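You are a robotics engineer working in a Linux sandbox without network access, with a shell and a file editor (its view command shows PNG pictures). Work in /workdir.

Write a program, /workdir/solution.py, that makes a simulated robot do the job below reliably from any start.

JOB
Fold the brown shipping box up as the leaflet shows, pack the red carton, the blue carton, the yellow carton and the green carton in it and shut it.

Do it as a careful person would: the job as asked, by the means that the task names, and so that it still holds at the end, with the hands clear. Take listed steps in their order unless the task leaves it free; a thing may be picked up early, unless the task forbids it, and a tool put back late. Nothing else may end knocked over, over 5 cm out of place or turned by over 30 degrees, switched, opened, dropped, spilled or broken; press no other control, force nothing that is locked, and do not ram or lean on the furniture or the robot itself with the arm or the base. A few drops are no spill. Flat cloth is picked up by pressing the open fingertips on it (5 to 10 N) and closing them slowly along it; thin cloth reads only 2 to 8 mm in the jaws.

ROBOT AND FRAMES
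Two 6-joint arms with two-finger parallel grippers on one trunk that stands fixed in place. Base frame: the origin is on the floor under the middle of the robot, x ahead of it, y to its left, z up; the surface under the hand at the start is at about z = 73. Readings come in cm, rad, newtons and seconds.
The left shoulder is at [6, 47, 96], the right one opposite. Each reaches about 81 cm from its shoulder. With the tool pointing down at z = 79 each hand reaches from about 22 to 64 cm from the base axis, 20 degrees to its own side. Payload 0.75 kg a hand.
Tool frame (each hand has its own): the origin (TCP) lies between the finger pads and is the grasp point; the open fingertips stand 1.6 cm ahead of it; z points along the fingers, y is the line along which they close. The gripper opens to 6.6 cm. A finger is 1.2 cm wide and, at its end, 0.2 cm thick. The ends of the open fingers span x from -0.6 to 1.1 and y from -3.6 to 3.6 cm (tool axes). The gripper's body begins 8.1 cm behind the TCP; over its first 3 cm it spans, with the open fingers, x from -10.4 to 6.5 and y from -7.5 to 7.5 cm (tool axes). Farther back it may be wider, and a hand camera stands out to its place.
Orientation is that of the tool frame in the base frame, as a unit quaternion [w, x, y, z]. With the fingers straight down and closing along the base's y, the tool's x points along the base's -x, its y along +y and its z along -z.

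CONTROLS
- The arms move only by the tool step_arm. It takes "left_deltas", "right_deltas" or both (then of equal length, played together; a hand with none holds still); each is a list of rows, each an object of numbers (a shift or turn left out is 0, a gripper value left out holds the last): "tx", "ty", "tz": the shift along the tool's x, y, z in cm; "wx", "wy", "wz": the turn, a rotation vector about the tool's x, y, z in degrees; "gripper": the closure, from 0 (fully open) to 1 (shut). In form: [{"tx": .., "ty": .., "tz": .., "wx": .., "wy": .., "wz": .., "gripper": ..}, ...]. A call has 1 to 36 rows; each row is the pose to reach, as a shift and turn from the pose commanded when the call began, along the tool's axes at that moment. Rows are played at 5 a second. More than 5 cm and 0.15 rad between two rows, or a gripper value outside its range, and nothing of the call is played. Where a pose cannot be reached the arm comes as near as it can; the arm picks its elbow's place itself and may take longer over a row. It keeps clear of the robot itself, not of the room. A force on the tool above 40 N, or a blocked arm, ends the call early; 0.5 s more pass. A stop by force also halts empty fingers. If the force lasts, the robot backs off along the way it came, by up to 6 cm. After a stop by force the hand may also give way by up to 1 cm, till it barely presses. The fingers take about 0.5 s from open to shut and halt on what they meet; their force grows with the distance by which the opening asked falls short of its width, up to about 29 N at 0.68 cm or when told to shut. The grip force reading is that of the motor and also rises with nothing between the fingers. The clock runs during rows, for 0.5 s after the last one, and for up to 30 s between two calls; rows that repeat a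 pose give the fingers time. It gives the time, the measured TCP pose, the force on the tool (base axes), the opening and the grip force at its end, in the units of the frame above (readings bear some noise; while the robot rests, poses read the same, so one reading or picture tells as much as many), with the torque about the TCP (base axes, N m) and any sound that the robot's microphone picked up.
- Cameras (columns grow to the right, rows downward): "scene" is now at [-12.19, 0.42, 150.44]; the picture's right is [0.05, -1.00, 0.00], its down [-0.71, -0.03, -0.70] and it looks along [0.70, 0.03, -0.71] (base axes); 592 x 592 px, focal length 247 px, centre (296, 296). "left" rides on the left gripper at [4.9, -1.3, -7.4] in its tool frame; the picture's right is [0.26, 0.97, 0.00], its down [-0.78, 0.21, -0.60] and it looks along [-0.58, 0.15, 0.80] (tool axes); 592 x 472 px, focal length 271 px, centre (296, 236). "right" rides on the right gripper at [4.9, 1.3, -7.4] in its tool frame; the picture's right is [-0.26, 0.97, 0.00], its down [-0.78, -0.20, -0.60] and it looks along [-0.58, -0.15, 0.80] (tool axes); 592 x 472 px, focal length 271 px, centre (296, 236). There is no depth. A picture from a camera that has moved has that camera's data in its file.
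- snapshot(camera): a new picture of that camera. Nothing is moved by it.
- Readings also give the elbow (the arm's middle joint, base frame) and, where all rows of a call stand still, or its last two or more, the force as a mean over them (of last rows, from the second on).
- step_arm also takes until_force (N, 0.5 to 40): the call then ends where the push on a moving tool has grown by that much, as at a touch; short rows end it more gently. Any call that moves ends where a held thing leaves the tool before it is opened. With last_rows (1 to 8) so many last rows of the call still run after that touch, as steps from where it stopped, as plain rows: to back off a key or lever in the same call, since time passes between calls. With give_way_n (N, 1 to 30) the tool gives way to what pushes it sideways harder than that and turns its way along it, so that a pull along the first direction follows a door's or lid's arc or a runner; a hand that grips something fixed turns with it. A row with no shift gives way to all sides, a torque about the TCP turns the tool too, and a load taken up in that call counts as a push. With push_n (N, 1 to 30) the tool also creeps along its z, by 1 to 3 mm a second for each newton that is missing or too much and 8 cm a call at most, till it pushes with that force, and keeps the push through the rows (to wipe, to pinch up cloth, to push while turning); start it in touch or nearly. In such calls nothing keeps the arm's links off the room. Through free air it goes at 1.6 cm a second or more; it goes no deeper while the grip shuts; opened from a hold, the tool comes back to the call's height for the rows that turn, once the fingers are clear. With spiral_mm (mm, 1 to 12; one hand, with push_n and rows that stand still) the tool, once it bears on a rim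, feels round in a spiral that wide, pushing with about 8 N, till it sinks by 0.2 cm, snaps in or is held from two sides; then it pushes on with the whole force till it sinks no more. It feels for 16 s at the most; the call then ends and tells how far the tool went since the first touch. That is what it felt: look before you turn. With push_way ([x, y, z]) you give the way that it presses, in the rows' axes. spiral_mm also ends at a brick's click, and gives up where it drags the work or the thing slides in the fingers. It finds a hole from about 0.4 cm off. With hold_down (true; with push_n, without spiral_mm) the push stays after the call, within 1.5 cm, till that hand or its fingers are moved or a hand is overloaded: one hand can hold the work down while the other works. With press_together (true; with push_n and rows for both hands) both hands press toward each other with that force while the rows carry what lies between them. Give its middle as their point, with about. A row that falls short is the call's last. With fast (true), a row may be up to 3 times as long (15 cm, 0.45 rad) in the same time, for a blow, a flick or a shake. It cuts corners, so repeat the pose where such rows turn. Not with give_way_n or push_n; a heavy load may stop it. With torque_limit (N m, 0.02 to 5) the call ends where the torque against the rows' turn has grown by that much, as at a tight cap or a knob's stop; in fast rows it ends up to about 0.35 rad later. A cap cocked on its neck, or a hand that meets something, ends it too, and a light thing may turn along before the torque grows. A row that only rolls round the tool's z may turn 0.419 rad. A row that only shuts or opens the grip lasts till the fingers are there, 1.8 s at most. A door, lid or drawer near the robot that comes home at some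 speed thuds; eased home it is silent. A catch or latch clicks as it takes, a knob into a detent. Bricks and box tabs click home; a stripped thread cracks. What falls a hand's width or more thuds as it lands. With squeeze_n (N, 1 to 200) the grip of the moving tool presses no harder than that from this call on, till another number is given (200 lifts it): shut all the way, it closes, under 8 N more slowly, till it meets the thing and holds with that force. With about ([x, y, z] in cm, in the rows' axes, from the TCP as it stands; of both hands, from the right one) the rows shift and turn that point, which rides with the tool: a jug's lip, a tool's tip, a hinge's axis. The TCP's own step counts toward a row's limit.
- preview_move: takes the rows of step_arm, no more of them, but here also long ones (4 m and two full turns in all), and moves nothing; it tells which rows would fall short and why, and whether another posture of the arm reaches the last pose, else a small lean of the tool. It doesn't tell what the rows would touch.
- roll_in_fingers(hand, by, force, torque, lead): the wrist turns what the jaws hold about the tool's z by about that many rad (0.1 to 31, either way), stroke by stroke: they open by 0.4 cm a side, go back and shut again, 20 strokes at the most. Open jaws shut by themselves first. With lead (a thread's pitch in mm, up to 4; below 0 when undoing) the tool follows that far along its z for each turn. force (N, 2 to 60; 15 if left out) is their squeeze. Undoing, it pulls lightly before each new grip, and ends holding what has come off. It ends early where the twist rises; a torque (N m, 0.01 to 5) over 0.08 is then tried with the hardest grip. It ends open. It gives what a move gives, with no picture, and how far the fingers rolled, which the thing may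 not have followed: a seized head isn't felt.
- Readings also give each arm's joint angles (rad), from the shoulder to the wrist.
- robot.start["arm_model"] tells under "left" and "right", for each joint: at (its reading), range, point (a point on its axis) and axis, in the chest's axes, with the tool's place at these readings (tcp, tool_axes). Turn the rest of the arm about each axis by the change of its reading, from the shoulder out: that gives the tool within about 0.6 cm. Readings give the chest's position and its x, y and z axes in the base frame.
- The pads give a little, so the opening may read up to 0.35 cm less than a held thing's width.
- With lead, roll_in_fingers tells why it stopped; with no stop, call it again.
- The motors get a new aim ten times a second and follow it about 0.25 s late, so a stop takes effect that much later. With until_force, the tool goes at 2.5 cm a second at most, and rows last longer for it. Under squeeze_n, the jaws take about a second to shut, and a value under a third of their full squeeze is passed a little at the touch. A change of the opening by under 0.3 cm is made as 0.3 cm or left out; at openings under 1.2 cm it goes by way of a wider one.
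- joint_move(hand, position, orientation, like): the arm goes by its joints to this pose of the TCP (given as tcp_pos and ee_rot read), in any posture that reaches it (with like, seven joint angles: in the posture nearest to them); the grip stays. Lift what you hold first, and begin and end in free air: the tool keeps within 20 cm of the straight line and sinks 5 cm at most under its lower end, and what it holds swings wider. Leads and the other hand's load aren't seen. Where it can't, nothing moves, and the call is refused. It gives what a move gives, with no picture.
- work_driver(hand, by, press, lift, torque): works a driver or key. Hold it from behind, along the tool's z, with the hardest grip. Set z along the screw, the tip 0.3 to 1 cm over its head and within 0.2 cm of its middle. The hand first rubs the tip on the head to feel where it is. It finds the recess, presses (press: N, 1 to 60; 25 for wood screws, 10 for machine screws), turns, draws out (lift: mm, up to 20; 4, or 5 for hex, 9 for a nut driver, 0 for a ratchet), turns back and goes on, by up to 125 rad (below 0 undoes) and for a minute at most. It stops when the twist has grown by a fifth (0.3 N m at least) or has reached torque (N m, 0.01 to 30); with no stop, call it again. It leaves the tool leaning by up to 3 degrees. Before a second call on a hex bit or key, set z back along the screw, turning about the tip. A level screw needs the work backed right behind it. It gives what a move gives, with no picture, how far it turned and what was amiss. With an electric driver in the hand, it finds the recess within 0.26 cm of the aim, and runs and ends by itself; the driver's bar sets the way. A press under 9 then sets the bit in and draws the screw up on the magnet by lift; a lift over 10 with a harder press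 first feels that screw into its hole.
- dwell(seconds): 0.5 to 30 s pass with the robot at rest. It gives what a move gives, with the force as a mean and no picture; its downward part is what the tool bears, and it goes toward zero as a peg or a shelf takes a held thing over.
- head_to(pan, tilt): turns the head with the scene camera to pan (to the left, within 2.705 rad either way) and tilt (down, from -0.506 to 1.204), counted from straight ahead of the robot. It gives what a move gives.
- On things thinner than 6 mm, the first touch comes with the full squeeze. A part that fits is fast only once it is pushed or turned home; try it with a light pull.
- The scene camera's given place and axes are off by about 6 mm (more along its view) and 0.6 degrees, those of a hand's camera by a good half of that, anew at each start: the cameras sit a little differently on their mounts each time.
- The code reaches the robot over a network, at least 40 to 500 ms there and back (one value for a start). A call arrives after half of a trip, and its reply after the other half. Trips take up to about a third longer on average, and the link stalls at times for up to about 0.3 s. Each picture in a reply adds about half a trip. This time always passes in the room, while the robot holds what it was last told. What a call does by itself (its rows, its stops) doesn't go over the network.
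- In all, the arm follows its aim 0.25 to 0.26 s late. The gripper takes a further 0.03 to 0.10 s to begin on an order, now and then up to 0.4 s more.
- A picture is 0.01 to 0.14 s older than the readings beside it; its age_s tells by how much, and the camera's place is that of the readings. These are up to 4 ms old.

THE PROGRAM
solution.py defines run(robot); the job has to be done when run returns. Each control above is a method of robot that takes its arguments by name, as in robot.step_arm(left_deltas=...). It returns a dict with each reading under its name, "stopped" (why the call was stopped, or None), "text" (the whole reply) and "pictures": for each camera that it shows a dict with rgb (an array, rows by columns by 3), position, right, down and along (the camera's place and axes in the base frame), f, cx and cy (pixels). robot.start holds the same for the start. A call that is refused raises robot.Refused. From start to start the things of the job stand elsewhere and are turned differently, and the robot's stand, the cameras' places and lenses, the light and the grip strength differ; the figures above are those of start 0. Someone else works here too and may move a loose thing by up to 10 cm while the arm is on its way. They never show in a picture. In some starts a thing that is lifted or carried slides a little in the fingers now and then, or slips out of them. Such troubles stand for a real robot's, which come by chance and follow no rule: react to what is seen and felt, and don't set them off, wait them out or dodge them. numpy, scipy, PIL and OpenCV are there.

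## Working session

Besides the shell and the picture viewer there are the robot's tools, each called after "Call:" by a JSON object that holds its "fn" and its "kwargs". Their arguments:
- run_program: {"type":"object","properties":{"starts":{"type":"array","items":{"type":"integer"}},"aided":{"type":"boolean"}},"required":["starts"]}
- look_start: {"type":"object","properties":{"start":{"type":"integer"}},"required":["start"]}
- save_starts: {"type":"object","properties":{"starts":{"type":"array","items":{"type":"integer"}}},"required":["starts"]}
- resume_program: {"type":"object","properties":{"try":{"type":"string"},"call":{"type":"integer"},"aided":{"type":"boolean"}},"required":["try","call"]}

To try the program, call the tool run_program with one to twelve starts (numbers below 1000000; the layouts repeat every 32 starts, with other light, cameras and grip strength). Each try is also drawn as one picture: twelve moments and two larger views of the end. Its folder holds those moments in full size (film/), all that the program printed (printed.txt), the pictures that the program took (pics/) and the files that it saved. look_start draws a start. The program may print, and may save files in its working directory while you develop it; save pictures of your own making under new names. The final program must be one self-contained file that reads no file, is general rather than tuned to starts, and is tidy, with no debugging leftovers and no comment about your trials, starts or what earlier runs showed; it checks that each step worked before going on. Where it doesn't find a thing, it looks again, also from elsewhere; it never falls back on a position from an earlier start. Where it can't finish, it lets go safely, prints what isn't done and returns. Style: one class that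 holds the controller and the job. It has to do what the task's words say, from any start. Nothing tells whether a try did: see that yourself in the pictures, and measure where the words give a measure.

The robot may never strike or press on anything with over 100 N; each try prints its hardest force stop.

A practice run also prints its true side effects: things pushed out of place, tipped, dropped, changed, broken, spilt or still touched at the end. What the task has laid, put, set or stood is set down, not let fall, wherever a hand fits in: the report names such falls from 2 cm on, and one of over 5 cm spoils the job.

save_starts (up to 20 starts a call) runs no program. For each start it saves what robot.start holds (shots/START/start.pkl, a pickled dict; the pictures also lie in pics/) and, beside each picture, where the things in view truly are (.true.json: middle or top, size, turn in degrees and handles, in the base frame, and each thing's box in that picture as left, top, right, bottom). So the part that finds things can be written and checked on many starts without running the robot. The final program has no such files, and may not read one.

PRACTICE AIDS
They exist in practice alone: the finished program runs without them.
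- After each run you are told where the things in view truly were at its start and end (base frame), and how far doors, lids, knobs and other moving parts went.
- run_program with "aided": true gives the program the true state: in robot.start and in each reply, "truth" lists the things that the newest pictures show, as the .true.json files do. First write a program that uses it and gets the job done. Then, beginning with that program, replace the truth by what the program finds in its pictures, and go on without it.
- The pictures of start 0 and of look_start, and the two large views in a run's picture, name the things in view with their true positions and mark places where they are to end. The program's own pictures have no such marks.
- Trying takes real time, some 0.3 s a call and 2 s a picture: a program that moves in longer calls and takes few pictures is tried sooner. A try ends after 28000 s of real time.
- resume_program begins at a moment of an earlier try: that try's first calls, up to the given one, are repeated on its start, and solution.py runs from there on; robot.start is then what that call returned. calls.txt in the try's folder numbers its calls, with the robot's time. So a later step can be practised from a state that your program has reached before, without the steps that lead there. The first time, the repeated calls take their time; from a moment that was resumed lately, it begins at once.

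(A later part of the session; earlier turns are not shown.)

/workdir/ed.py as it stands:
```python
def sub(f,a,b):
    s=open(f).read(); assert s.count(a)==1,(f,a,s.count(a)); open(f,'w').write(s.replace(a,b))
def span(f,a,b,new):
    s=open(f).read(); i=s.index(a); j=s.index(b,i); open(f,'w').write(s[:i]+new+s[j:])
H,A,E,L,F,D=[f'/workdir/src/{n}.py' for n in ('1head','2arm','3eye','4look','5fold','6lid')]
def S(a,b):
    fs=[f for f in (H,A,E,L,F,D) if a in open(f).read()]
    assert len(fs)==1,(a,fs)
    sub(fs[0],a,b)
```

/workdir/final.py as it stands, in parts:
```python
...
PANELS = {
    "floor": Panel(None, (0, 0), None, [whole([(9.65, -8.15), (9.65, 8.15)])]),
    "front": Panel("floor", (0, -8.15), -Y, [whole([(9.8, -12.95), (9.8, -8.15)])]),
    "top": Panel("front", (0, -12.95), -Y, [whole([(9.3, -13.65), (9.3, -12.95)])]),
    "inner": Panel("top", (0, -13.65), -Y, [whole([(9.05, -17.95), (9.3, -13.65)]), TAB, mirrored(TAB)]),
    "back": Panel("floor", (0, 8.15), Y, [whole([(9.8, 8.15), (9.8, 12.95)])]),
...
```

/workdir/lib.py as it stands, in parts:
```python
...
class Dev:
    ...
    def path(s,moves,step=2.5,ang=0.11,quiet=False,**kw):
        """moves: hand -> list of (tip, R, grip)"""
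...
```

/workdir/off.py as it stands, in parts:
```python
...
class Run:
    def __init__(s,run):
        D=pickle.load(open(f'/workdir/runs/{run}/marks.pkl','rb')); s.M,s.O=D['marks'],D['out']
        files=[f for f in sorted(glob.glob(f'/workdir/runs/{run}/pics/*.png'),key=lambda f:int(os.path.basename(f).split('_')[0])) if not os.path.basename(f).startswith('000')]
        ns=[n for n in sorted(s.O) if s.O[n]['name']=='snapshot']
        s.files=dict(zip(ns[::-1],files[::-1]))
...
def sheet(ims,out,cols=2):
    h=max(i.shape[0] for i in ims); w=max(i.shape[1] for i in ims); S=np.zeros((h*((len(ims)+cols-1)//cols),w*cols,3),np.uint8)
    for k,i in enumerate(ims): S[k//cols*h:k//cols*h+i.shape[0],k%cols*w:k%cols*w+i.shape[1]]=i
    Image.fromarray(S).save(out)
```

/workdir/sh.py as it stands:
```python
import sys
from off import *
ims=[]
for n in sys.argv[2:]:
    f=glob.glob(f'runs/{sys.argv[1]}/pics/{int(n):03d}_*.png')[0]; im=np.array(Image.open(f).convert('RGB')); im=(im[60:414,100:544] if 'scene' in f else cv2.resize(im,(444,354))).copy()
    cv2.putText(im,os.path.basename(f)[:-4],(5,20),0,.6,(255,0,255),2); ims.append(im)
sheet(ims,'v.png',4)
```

```bash
cd /workdir && export OMP_NUM_THREADS=1; cat > e1.py <<'EOF'
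from ed import *
S('for x in range(28, 58) for y in range(-45, 46)]','for x in range(28, 64) for y in range(-60, 61)]')
S('np.percentile(tints[:, 0], 15)','np.percentile(tints[:, 0], 10)')
EOF
python3 e1.py; for n in 199; do ls runs/108_start$n/pics/*.png | sed 's/.*\///; s/.png//' | sort -n | tail -48 | tr '\n' ' '; done; echo; for n in 215 ; do ls runs/108_start$n/pics/*.png | sed 's/.*\///; s/.png//' | sort -n | tail -14 | tr '\n' ' '; done; echo;  ls runs/108_start217/pics/*.png | sed 's/.*\///; s/.png//' | sort -n | tail -125 | head -60| tr '\n' ' '; cat runs/108_start217/printed.txt | head -3; grep -n "def crease_front" -B28 -A150 final.py
```

```text
411_right 414_left 418_right 437_right 439_scene 441_right 443_scene 445_right 447_scene 449_right 451_scene 452_scene 454_right 456_scene 458_right 460_scene 462_right 464_scene 465_scene 467_right 470_right 472_scene 474_right 477_right 479_scene 481_right 484_right 486_scene 488_right 490_scene 492_right 494_scene 496_right 498_scene 499_scene 501_right 503_scene 505_right 507_scene 509_right 511_scene 512_scene 514_right 516_scene 518_right 520_scene 522_right 524_scene 
751_left 754_left 758_left 774_scene 776_left 779_left 788_left 791_left 795_left 810_scene 812_left 815_left 816_scene 818_scene 
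661_left 663_scene 665_right 675_right 677_scene 679_right 688_right 691_left 693_scene 695_left 701_right 704_right 712_left 723_scene 725_left 728_left 737_left 740_left 744_left 760_scene 762_left 765_left 769_left 792_scene 795_left 802_left 803_scene 811_scene 815_left 822_left 826_scene 830_left 834_scene 837_left 840_scene 843_left 849_left 853_scene 857_left 861_scene 864_left 867_scene 870_left 876_left 880_scene 884_left 891_left 895_scene 899_left 903_scene 906_left 912_left 916_scene 920_left 927_left 931_scene 935_left 939_scene 942_left 945_scene moving the box: the box is not where it was
moving the box: the box is not where it was
moving the box: the box is not where it was
1333-        holder, out = self.other(hand), np.sign(hinge[1]) * Y
1334-        tilt = np.degrees(rise / (abs(hinge[1] - pivot) + length))
1335-        lift, lowest = rise - length * cos_sin(tilt)[1], np.degrees(np.arcsin(rise / length))
1336-
1337-        def at(style, angle, up=0, away=0):
1338-            (c, s), (ct, st) = cos_sin(angle), cos_sin(max(48, angle))
1339-            return jaw(hinge, out, X, style, length * c - 2.6 * ct + away, up + length * s - 2.6 * st, -42, 4.6)
1340-
1341-        def way(style):
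1342-            return [at(style, tilt, lift + 3, 3.5), at(style, tilt, lift - sag, 3.5),
1343-                    *(at(style, angle) for angle in np.linspace(lowest, top, 5))]
1344-
1345-        def tipped(share):
1346-            return swung(grip, pivot * Y, np.cross(out, Z), share * tilt)
1347-
1348-        at = partial(at, self.approach(hand, way, styles(0, 15, -15)))
1349-        grip, back = pressed(self.aimed(holder), 0), np.linspace(1, 0, 5)
1350-        self.move({holder: [grip, tipped(1)], hand: [at(tilt, lift + 3, 3.5), at(tilt, lift - sag, 3.5)]},
1351-                  step=0.8, swing=0.03)
1352-        self.go(hand, at(tilt, lift - sag), step=0.8)
1353-        self.move({holder: [*map(tipped, back), pressed(grip, 14)],
1354-                   hand: [at(np.degrees(np.arcsin((rise - share * lift) / length)), share * lift) for share in back]},
1355-                  step=0.6)
1356-        self.go(hand, *map(at, (*np.linspace(lowest, top, 14), top)), step=1.3)
1357-        self.wait(2)
1358-        self.go(hand, *map(at, np.linspace(top, rest, 8)), step=1.3)
1359-        self.go(hand, at(rest, 0.5, 1.5), at(rest, 4, 5), step=1.2)
1360-
1361:    def crease_front(self):
1362-        self.bring(FRONT_SPOT)
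1363-        self.let_go(*HANDS)
1364-        self.grip_near_wall(3, lambda grip: [swung(grip, 32.2 * Y, -X, 5)])
1365-        self.expect("front", 0, 0.5)
1366-        self.fork_up(self.fore, np.array([3, -HALF_WIDTH, CARD / 2]), 10, 32.2, 4.5, 1.3, 92, 56)
1367-        self.expect("front", 45)
1368-        self.let_go(self.rear)
1369-        self.survey(self.fore, "front", y=-4)
1370-
1371-    def roll_front(self):
1372-        """Stands the front wall up and rolls its inner half over the ears between the jaws.
1373-
1374-        The inner finger raises a wall that is still straight, the outer one a wall that has sprung open again.
1375-        """
1376-        hand, at = self.fore, partial(jaw, np.array([0, -HALF_WIDTH, CARD / 2]), -Y, X)
1377-
1378-        def rolling(style, dip, tilt):
1379-            (c, s), (ct, st) = cos_sin(dip), cos_sin(min(90, dip + 90))
1380-            x, z = 0.7 * st + 3.1 * c + CARD / 2 * s, 4.8 + 0.7 * ct - 3.1 * s + CARD / 2 * c
1381-            gap = 5.9 if dip < 0 else (x + np.interp(dip, (0, 25, 45), (0.85, 0.45, 0.25))) / cos_sin(tilt)[0]
1382-            return at(style, -x, z, tilt, gap, np.interp(dip, (-90, -30, 25), (0, 6, 9)),
1383-                      np.interp(dip, (-30, 25), (4, 0)), finger=-1)
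1384-
1385-        def way(style):
1386-            stations = (-90, -42), (-60, -42), (-30, -38), (0, -30), (25, -20), (45, -12), (65, -4)
1387-            angles = [cos_sin(angle) for angle in np.linspace(max(31, self.angle("front") - 12), 84, 4)]
1388-            if self.angle("inner") < 30:
1389-                poses = [at(style, 8.5 * c + 0.3, 8.5 * s, -42, 5.9, finger=-1) for c, s in angles]
1390-            else:
1391-                poses, stations = [at(style, 3.4 * c - 0.1, 3.4 * s, -42, JAW) for c, s in angles], stations[4:]
1392-            return [moved(poses[0], -2 * Y + 2 * Z), moved(poses[0], -2 * Y), *poses,
1393-                    *(rolling(style, *station) for station in stations)]
1394-
1395-        def clamp(tilt, gap):
1396-            return at(style, 0.15, 1.65, tilt, gap, squeeze=JAW)
1397-
1398-        self.bring(FRONT_SPOT, 1.5)
1399-        self.hold_down(self.rear, 3, 2)
1400-        style = self.approach(hand, lambda style: way(style)[:-2], styles(0, 15))
1401-        poses = way(style)
1402-        self.go(hand, *poses[:6], step=1)
1403-        self.expect_front(52, 51, 63)
1404-        self.clicks = 0
1405-        self.go(hand, *poses[6:], step=0.4)
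1406-        self.go(hand, at(style, 0.15, 1.65, 4, 2.4), step=0.4)
1407-        self.go(hand, clamp(4, 2), clamp(4, 2))
1408-        if self.width(hand) > 1.3:
1409-            self.go(hand, *(clamp(*pair) for pair in ((-2, 1.8), (-8, 1.5), (-14, 1.3), (-7, 1.1))), swing=0.04)
1410-        self.go(hand, clamp(0, 1), clamp(0, 1), swing=0.04)
1411-        if self.width(hand) < 0.55:
1412-            self.expect_front(50, 0, 0)
1413-            raise RuntimeError("the inner wall is not between the jaws")
1414-        self.expect_front(90, 80, 100)
1415-        self.let_go(self.rear)
1416-
1417-    def expect_front(self, *angles):
1418-        for name, angle in zip(("front", "top", "inner"), angles):
1419-            self.expect(name, angle, 1)
1420-
1421-    def seat_tabs(self):
1422-        """Slides the jaws down the rolled wall, which draws its tabs into the slots so that it stays rolled."""
1423-        grip = pressed(self.aimed(self.fore), 0)
1424-        self.go(self.fore, grip._replace(gap=1.6))
1425-        self.go(self.fore, grip)
1426-        self.go(self.fore, grip, grip, *[pressed(moved(grip, -0.9 * Z), 16)] * 3, step=0.5, squeeze_n=12)
1427-        self.release(self.fore)
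1428-
1429-    def press_front(self):
1430-        """Pushes the inner wall's tabs home."""
1431-        def way(style):
1432-            pose = posed(np.array([0, -7.7, 5.15]), -Z, -Y, style, 5)
1433-            return [moved(pose, 5 * Z), moved(pose, 0.5 * Z), *[pressed(pose, 27)] * 3, pose, moved(pose, 4 * Z)]
1434-
1435-        self.go(self.fore, *way(self.approach(self.fore, way, styles(0, 15))), step=0.8)
1436-
1437-    def close_front(self):
1438-        def step():
1439-            if self.angle("front") < 30:
1440-                return self.crease_front()
1441-            if self.angle("front") > 80:
1442-                self.hold_front(self.state[PLACE].copy())
1443-            else:
1444-                if self.angle("top") > 60:
1445-                    self.expect_front(self.angle("front"), 51, 63)
1446-                self.roll_front()
1447-            self.seat_tabs()
1448-            self.press_front()
1449-            self.expect_front(90, 88, 92)
1450-            self.survey(self.fore, "front")
1451-
1452-        self.until("rolling the front wall", lambda: self.angle("front") > 82 and self.clicks, step, "front", tries=7)
1453-        self.locked = (*SIDE_WALLS, *EARS, "front", "top", "inner")
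1454-        for name in self.locked:
1455-            self.expect(name, 89.5, 0.4)
1456-
1457-    # The lid's wings and flap
1458-
1459-    def by_faces(self, name, along, style, angle, gap=0, aside=0, away=0, **changed):
1460-        """Jaws astride a panel of the lid that stands at an angle, their tips close to its crease."""
1461-        panel = PANELS[name]
1462-        rotation, shift = panel_frames(self.angles(**changed))["lid"]
1463-        axis, (c, s) = abs(np.cross(panel.out, Z)), cos_sin(angle)
1464-        rising, inward = panel.out * c + Z * s, Z * c - panel.out * s
1465-        hinge = [*panel.hinge, CARD / 2] + along * axis
1466-        point = hinge + (0.4 if gap > 4 else 0.6) * rising - (gap / 2 - aside) * inward
1467-        pose = posed(shift + rotation @ point, -rotation @ rising, rotation @ axis, style, gap)
1468-        return moved(pose, -away * pose.tool[:, 2])
1469-
1470-    def slope(self):
1471-        """The angle between the lid and the table."""
1472-        return self.angle("back") + self.angle("lid")
1473-
1474-    def survey_lid(self, *creases):
1475-        self.survey(self.rear, "back", "lid", *creases, y=15)
1476-
1477-    def lift_lid(self):
1478-        """Creases the back wall, so that the lid stays off the table."""
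1479-        self.hold_front(LID_SPOT)
1480-        self.survey_lid()
1481-        self.fork_up(self.rear, np.array([0, HALF_WIDTH, CARD / 2]), 24.05, -8.3, 6, 2, 90, 25)
1482-        self.expect("back", 26)
1483-        self.survey_lid()
1484-
1485-    def fold_in_air(self, name):
1486-        """Folds a wing or the flap of the raised lid by its faces."""
1487-        def wing(style):
1488-            at, start = partial(self.by_faces, name, 2.5, style), self.angle(name) + 40
1489-            return [at(start, 4.6, 0.3, 5), at(start, 4.6, 0.3), *map(at, np.linspace(start, 133, 6)), at(133), at(108),
1490-                    at(85), at(85, 2.5, 1.2), at(85, 2.5, 1.2, 6)]
1491-
1492-        def flap(style):
1493-            at, start = partial(self.by_faces, name, 0, style), self.angle(name) + 42
1494-            return [at(start, 4.6, 0.3, 5), at(start, 4.6, 0.3), at(start),
1495-                    *(at(*rest, back=slope, lid=0) for slope, *rest in (
1496-                        (8, 70), (3, 100), *[(2, 141)] * 4, (15, 110), (28, 68), (28, 68, 3, 1.5),
1497-                        (28, 68, 3, 1.5, 6)))]
1498-
1499-        if self.slope() < 16:
1500-            self.lift_lid()
1501-        self.hold_front(FOLD_SPOTS[name])
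1502-        self.survey_lid()
1503-        way, options = (flap, styles(0, 15, 30, -15)) if name == "flap" else (wing, styles(30, 40, 20))
1504-        poses = way(self.approach(self.rear, way, options))
1505-        self.go(self.rear, *poses[:2])
1506-        self.go(self.rear, poses[2], poses[2], step=0.5)
1507-        self.expect(name, 65)
1508-        self.go(self.rear, *poses[3:-1], step=1.2, swing=0.08)
1509-        self.go(self.rear, poses[-1])
1510-        self.survey_lid(name)
1511-
```

```bash
cd /workdir && export OMP_NUM_THREADS=1; ls runs/108_start199/pics/*.png | sed 's/.*\///; s/.png//' | sort -n | tail -56 | head -9| tr '\n' ' '; python3 sh.py 108_start199 $(ls runs/108_start199/pics/*.png | sed 's/.*\///; s/_.*//' | sort -n | tail -52 | head -8); cp v.png v199.png; python3 sh.py 108_start215 776 779 788 791 795 810 812 815; cp v.png v215.png; python3 sh.py 108_start217 760 762 765 769 792 795 802 803 811 815 822 826
```

```text
354_left 363_left 366_left 375_left 382_left 390_right 393_left 398_right 411_right 
```

View /workdir/v199.png

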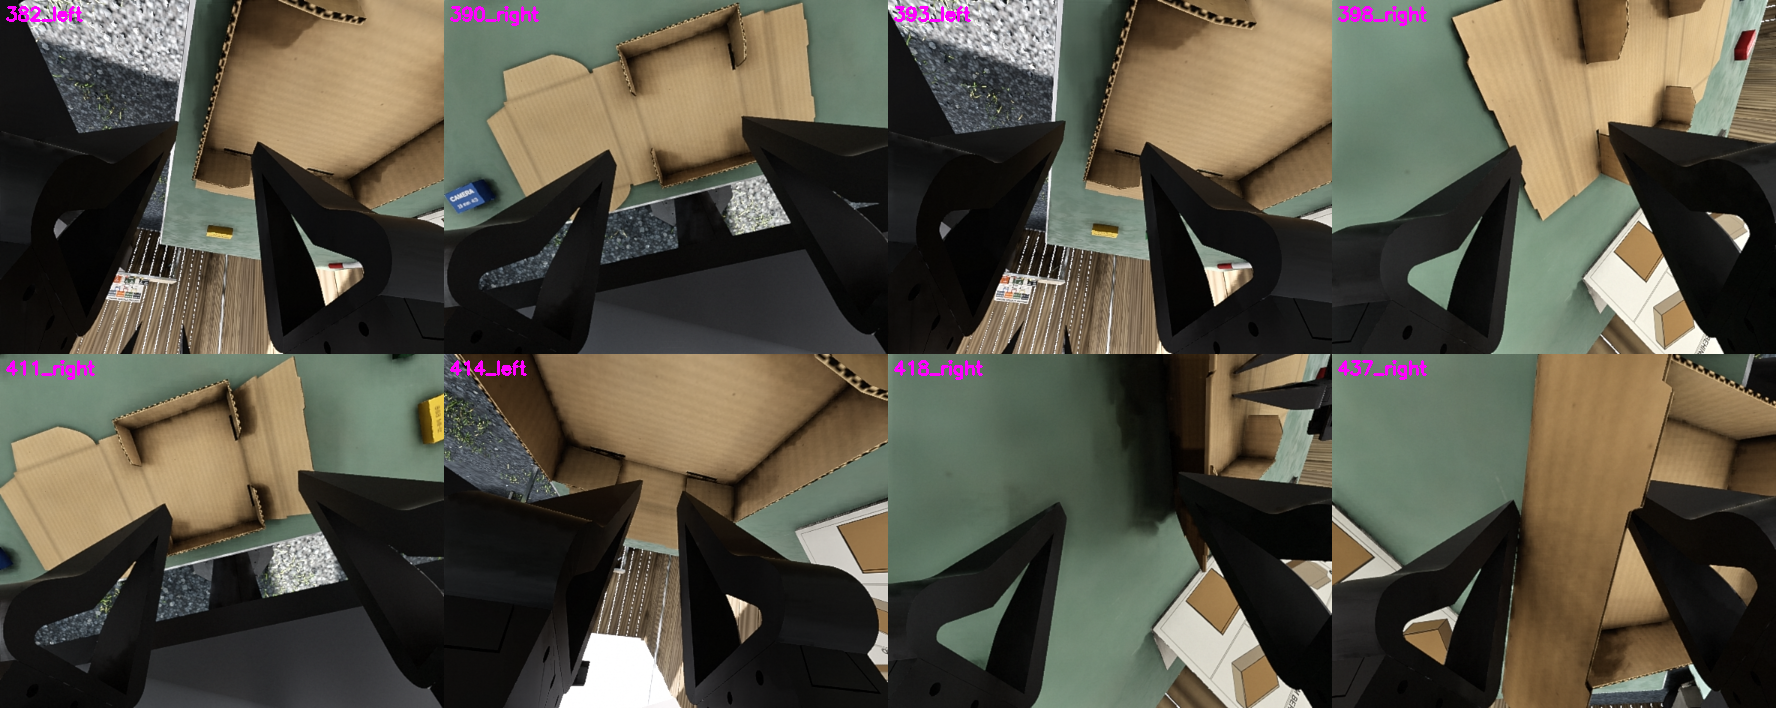

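View /workdir/v215.png

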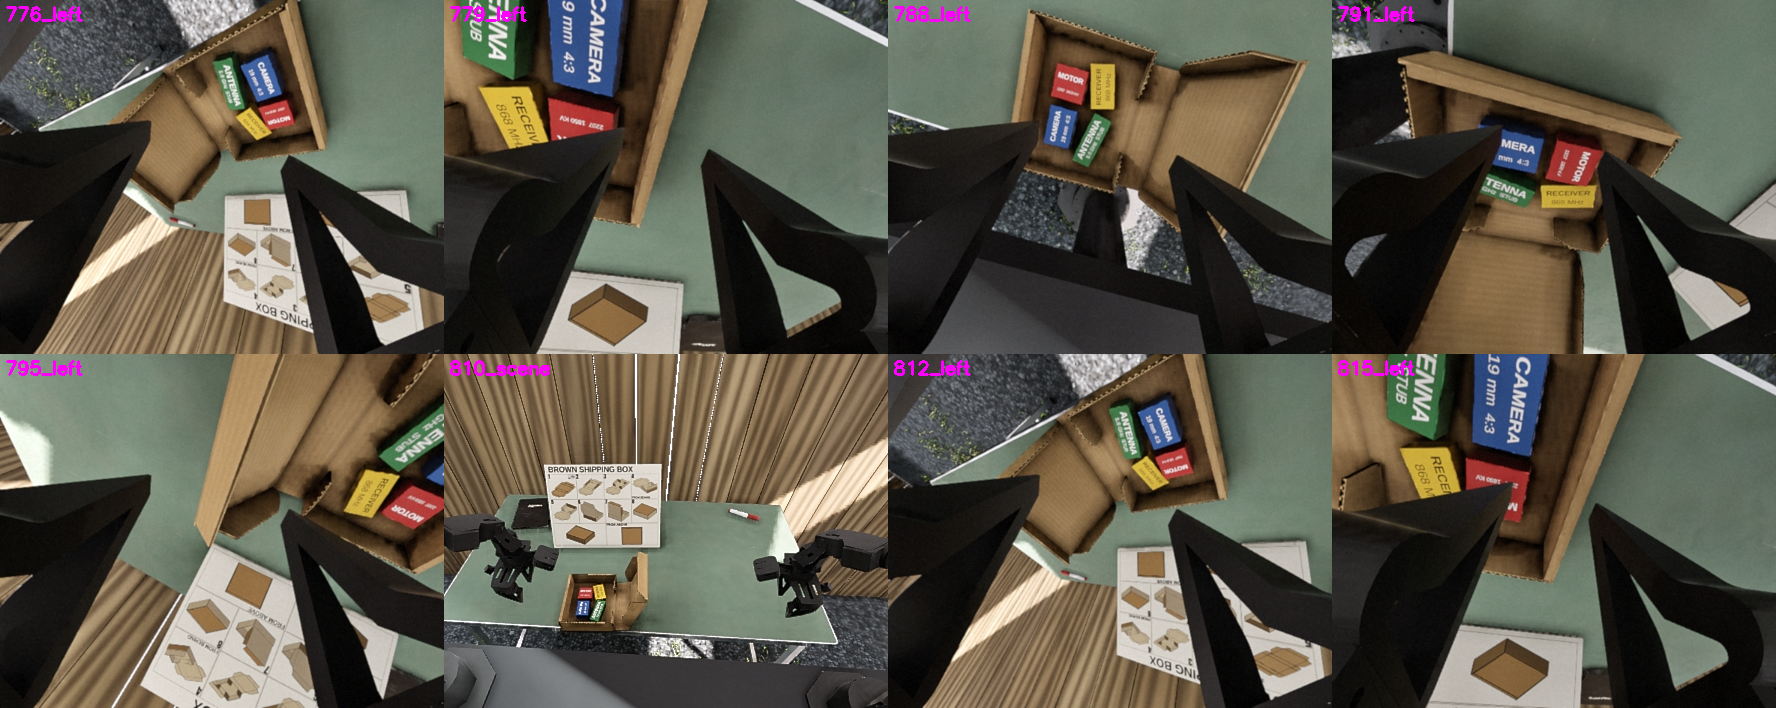

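View /workdir/v.png

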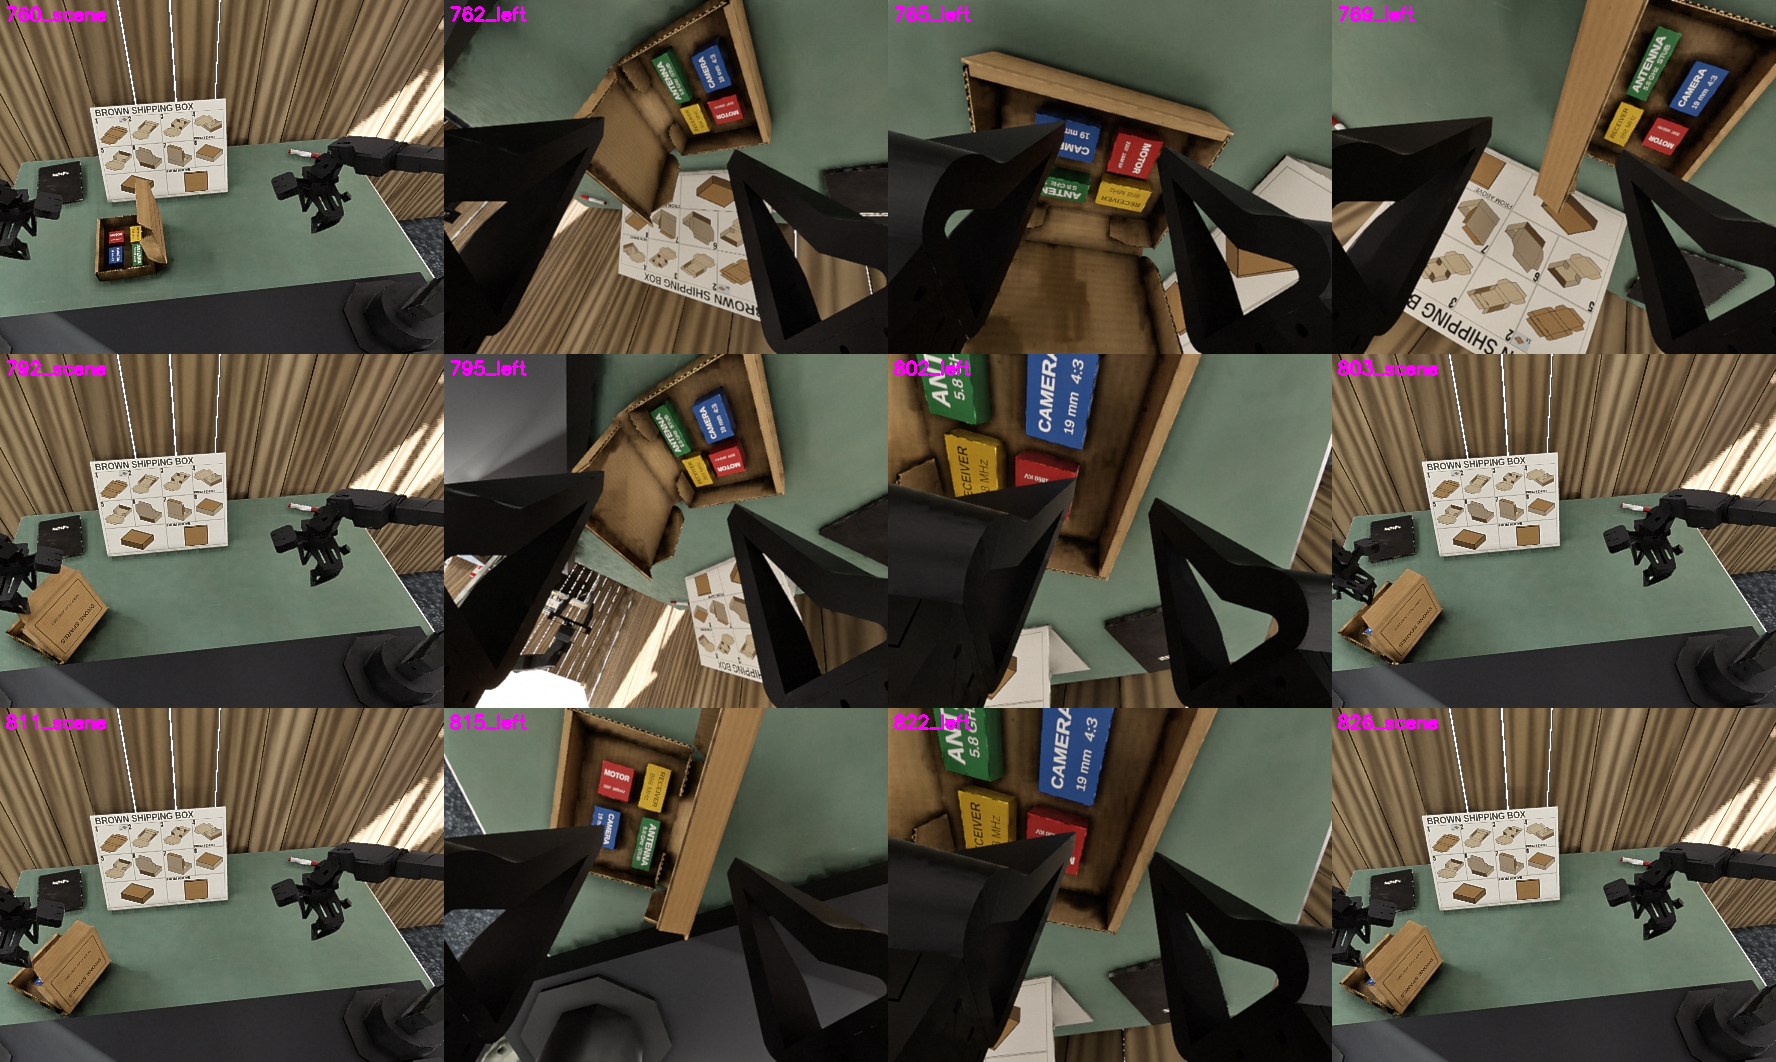

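```bash
cd /workdir && export OMP_NUM_THREADS=1; python3 - <<'EOF'
from off import *
ims=[]
for run,ns in (('108_start215',None),('108_start217',(723,725,740,744,760,762))):
    fs=sorted(glob.glob(f'runs/{run}/pics/*.png'),key=lambda f:int(os.path.basename(f).split('_')[0]))
    num=lambda f:int(os.path.basename(f).split('_')[0])
    if ns is None: fs=[f for f in fs if num(f)<=774][-7:]; print([os.path.basename(f) for f in fs]); fs=fs[:2]+fs[3:]
    else: fs=[f for f in fs if num(f) in ns]
    for f in fs:
        im=np.array(Image.open(f).convert('RGB')); im=(cv2.resize(im[170:370,130:400],(444,354)) if 'scene' in f else cv2.resize(im,(444,354))).copy()
        cv2.putText(im,run[-3:]+' '+os.path.basename(f)[:-4],(5,20),0,.6,(255,0,255),2); ims.append(im)
sheet(ims,'v.png',4)
EOF
sed -n 690,716p runs/108_start215/calls.txt | tr '\n' ';'; echo; grep -c . runs/108_start217/calls.txt; grep -v '^ ' r215.txt | head; cat r217.txt | grep -v '^ ' | tail -25 | cut -c1-120
```

```text
['737_scene.png', '739_left.png', '742_left.png', '751_left.png', '754_left.png', '758_left.png', '774_scene.png']
690 1742.8 s step_arm;691 1744.2 s step_arm;692 1747.8 s step_arm;693 1751.2 s step_arm;694 1751.5 s snapshot;695 1755.2 s step_arm;696 1757.4 s step_arm;697 1757.7 s snapshot;698 1764.1 s step_arm;699 1765.7 s step_arm;700 1769.2 s step_arm;701 1769.6 s snapshot;702 1777.6 s step_arm;703 1781.0 s step_arm;704 1782.0 s step_arm;705 1784.5 s step_arm;706 1785.7 s step_arm;707 1787.8 s step_arm;708 1790.2 s step_arm;709 1791.8 s step_arm;710 1793.1 s step_arm;711 1794.9 s step_arm;712 1798.8 s step_arm;713 1802.3 s step_arm;714 1805.7 s step_arm;715 1809.5 s dwell;716 1809.8 s snapshot;
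1256
far from aim 093_right 0.0736251386190292
far from aim 212_left 0.331752340777556
297_left [-1.88  0.32 -0.25  4.   -0.24 -0.12  0.22  0.84 -1.39  0.96 -1.18 -1.33]
Traceback (most recent call last):
AssertionError: ('right', '297_left')
far from aim 020_left 3.025829382989591
098_scene [-0.79 -0.28  1.47  2.09  0.18 -3.56  2.04  0.33  0.65 -2.97 -1.73  2.52]
Traceback (most recent call last):
AssertionError: ('right', '098_scene')
```

View /workdir/v.png

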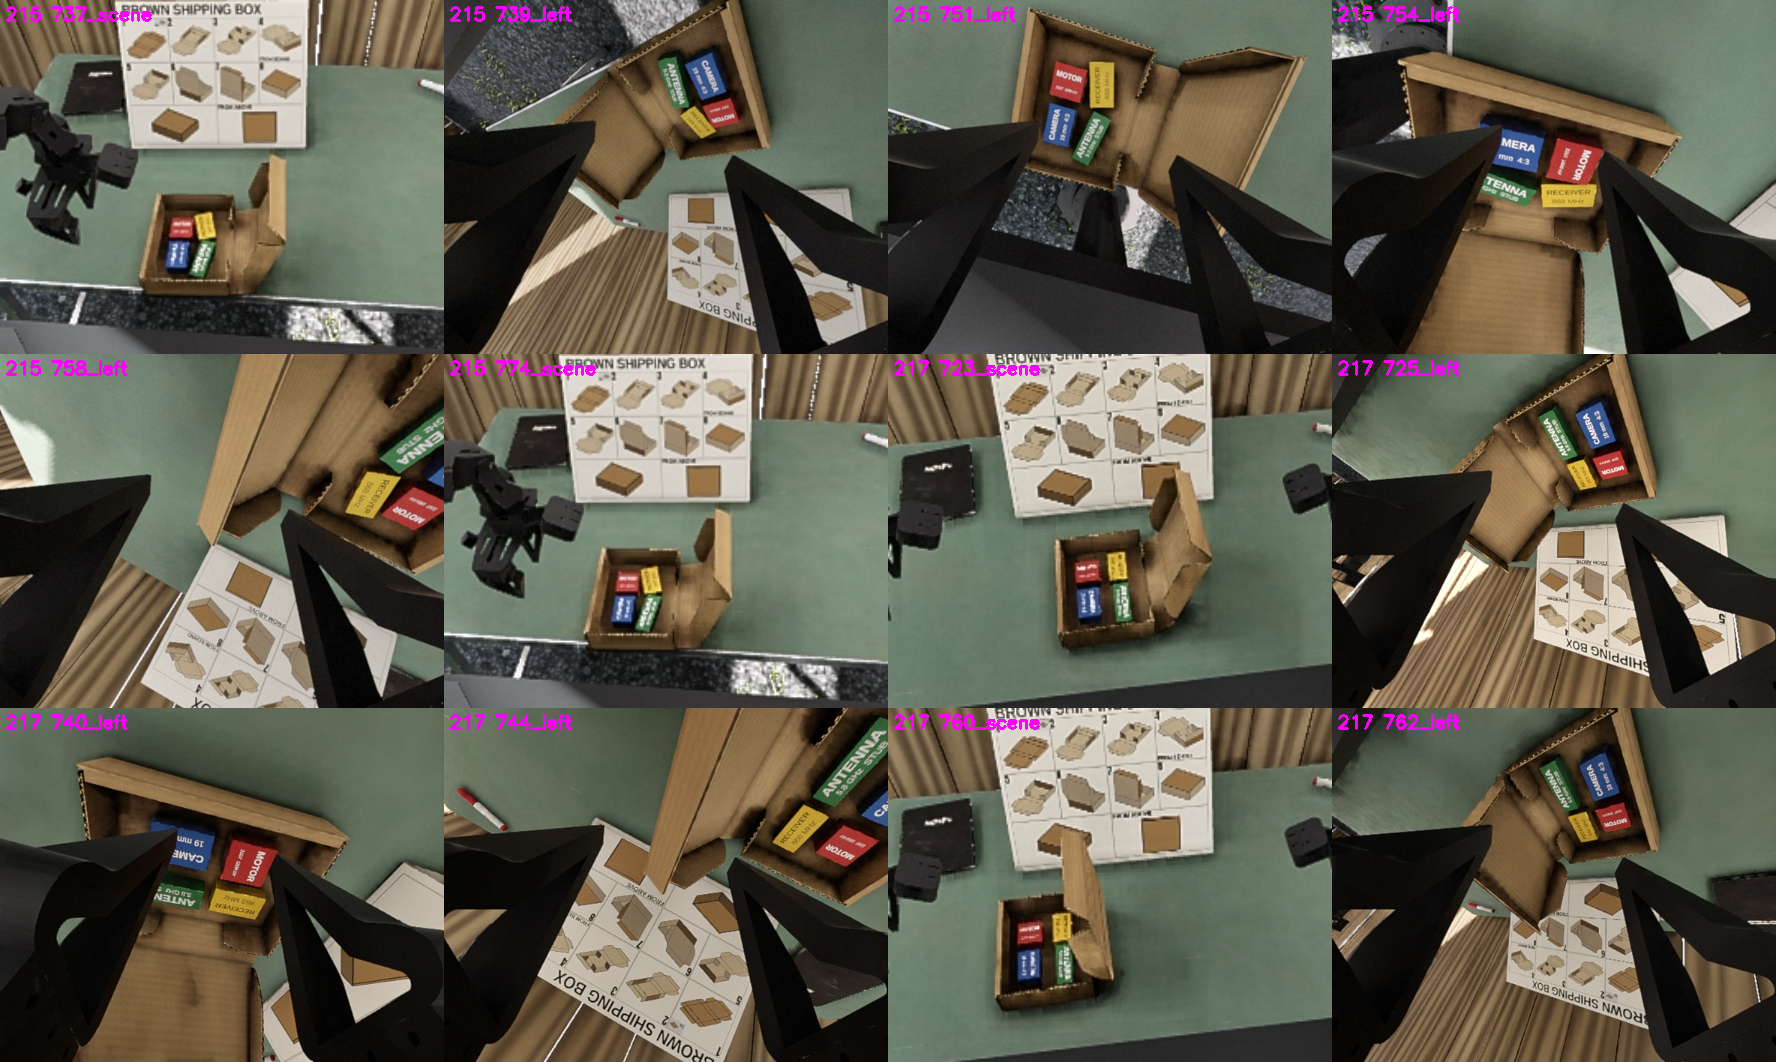

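```bash
cd /workdir && export OMP_NUM_THREADS=1; python3 sh.py 108_start215 $(ls runs/108_start215/pics/*.png | sed 's/.*\///; s/_.*//' | sort -n | awk '$1<=737' | tail -12); python3 - <<'EOF'
from final import *
for n in ('near wing','near back ear','flap','lid'): print(n,np.round(PANELS[n].pieces[0],2).tolist(),PANELS[n].hinge)
EOF
```

```text
near wing [[9.2, 13.3], [9.7, 13.6], [10.6, 14.3], [11.5, 15.3], [12.3, 16.6], [13.0, 18.05], [13.0, 26.1], [9.2, 27.7]] (9.2, 21.5)
near back ear [[14.25, 7.8], [14.25, 11.4], [13.15, 13.35], [10.0, 13.35], [10.0, 7.8]] (12, 7.8)
flap [[8.6, 28.25], [7.45, 32.2], [-7.45, 32.2], [-8.6, 28.25]] (0, 28.25)
lid [[9.2, 12.95], [9.2, 28.25], [-9.2, 28.25], [-9.2, 12.95]] (0, 12.95)
```

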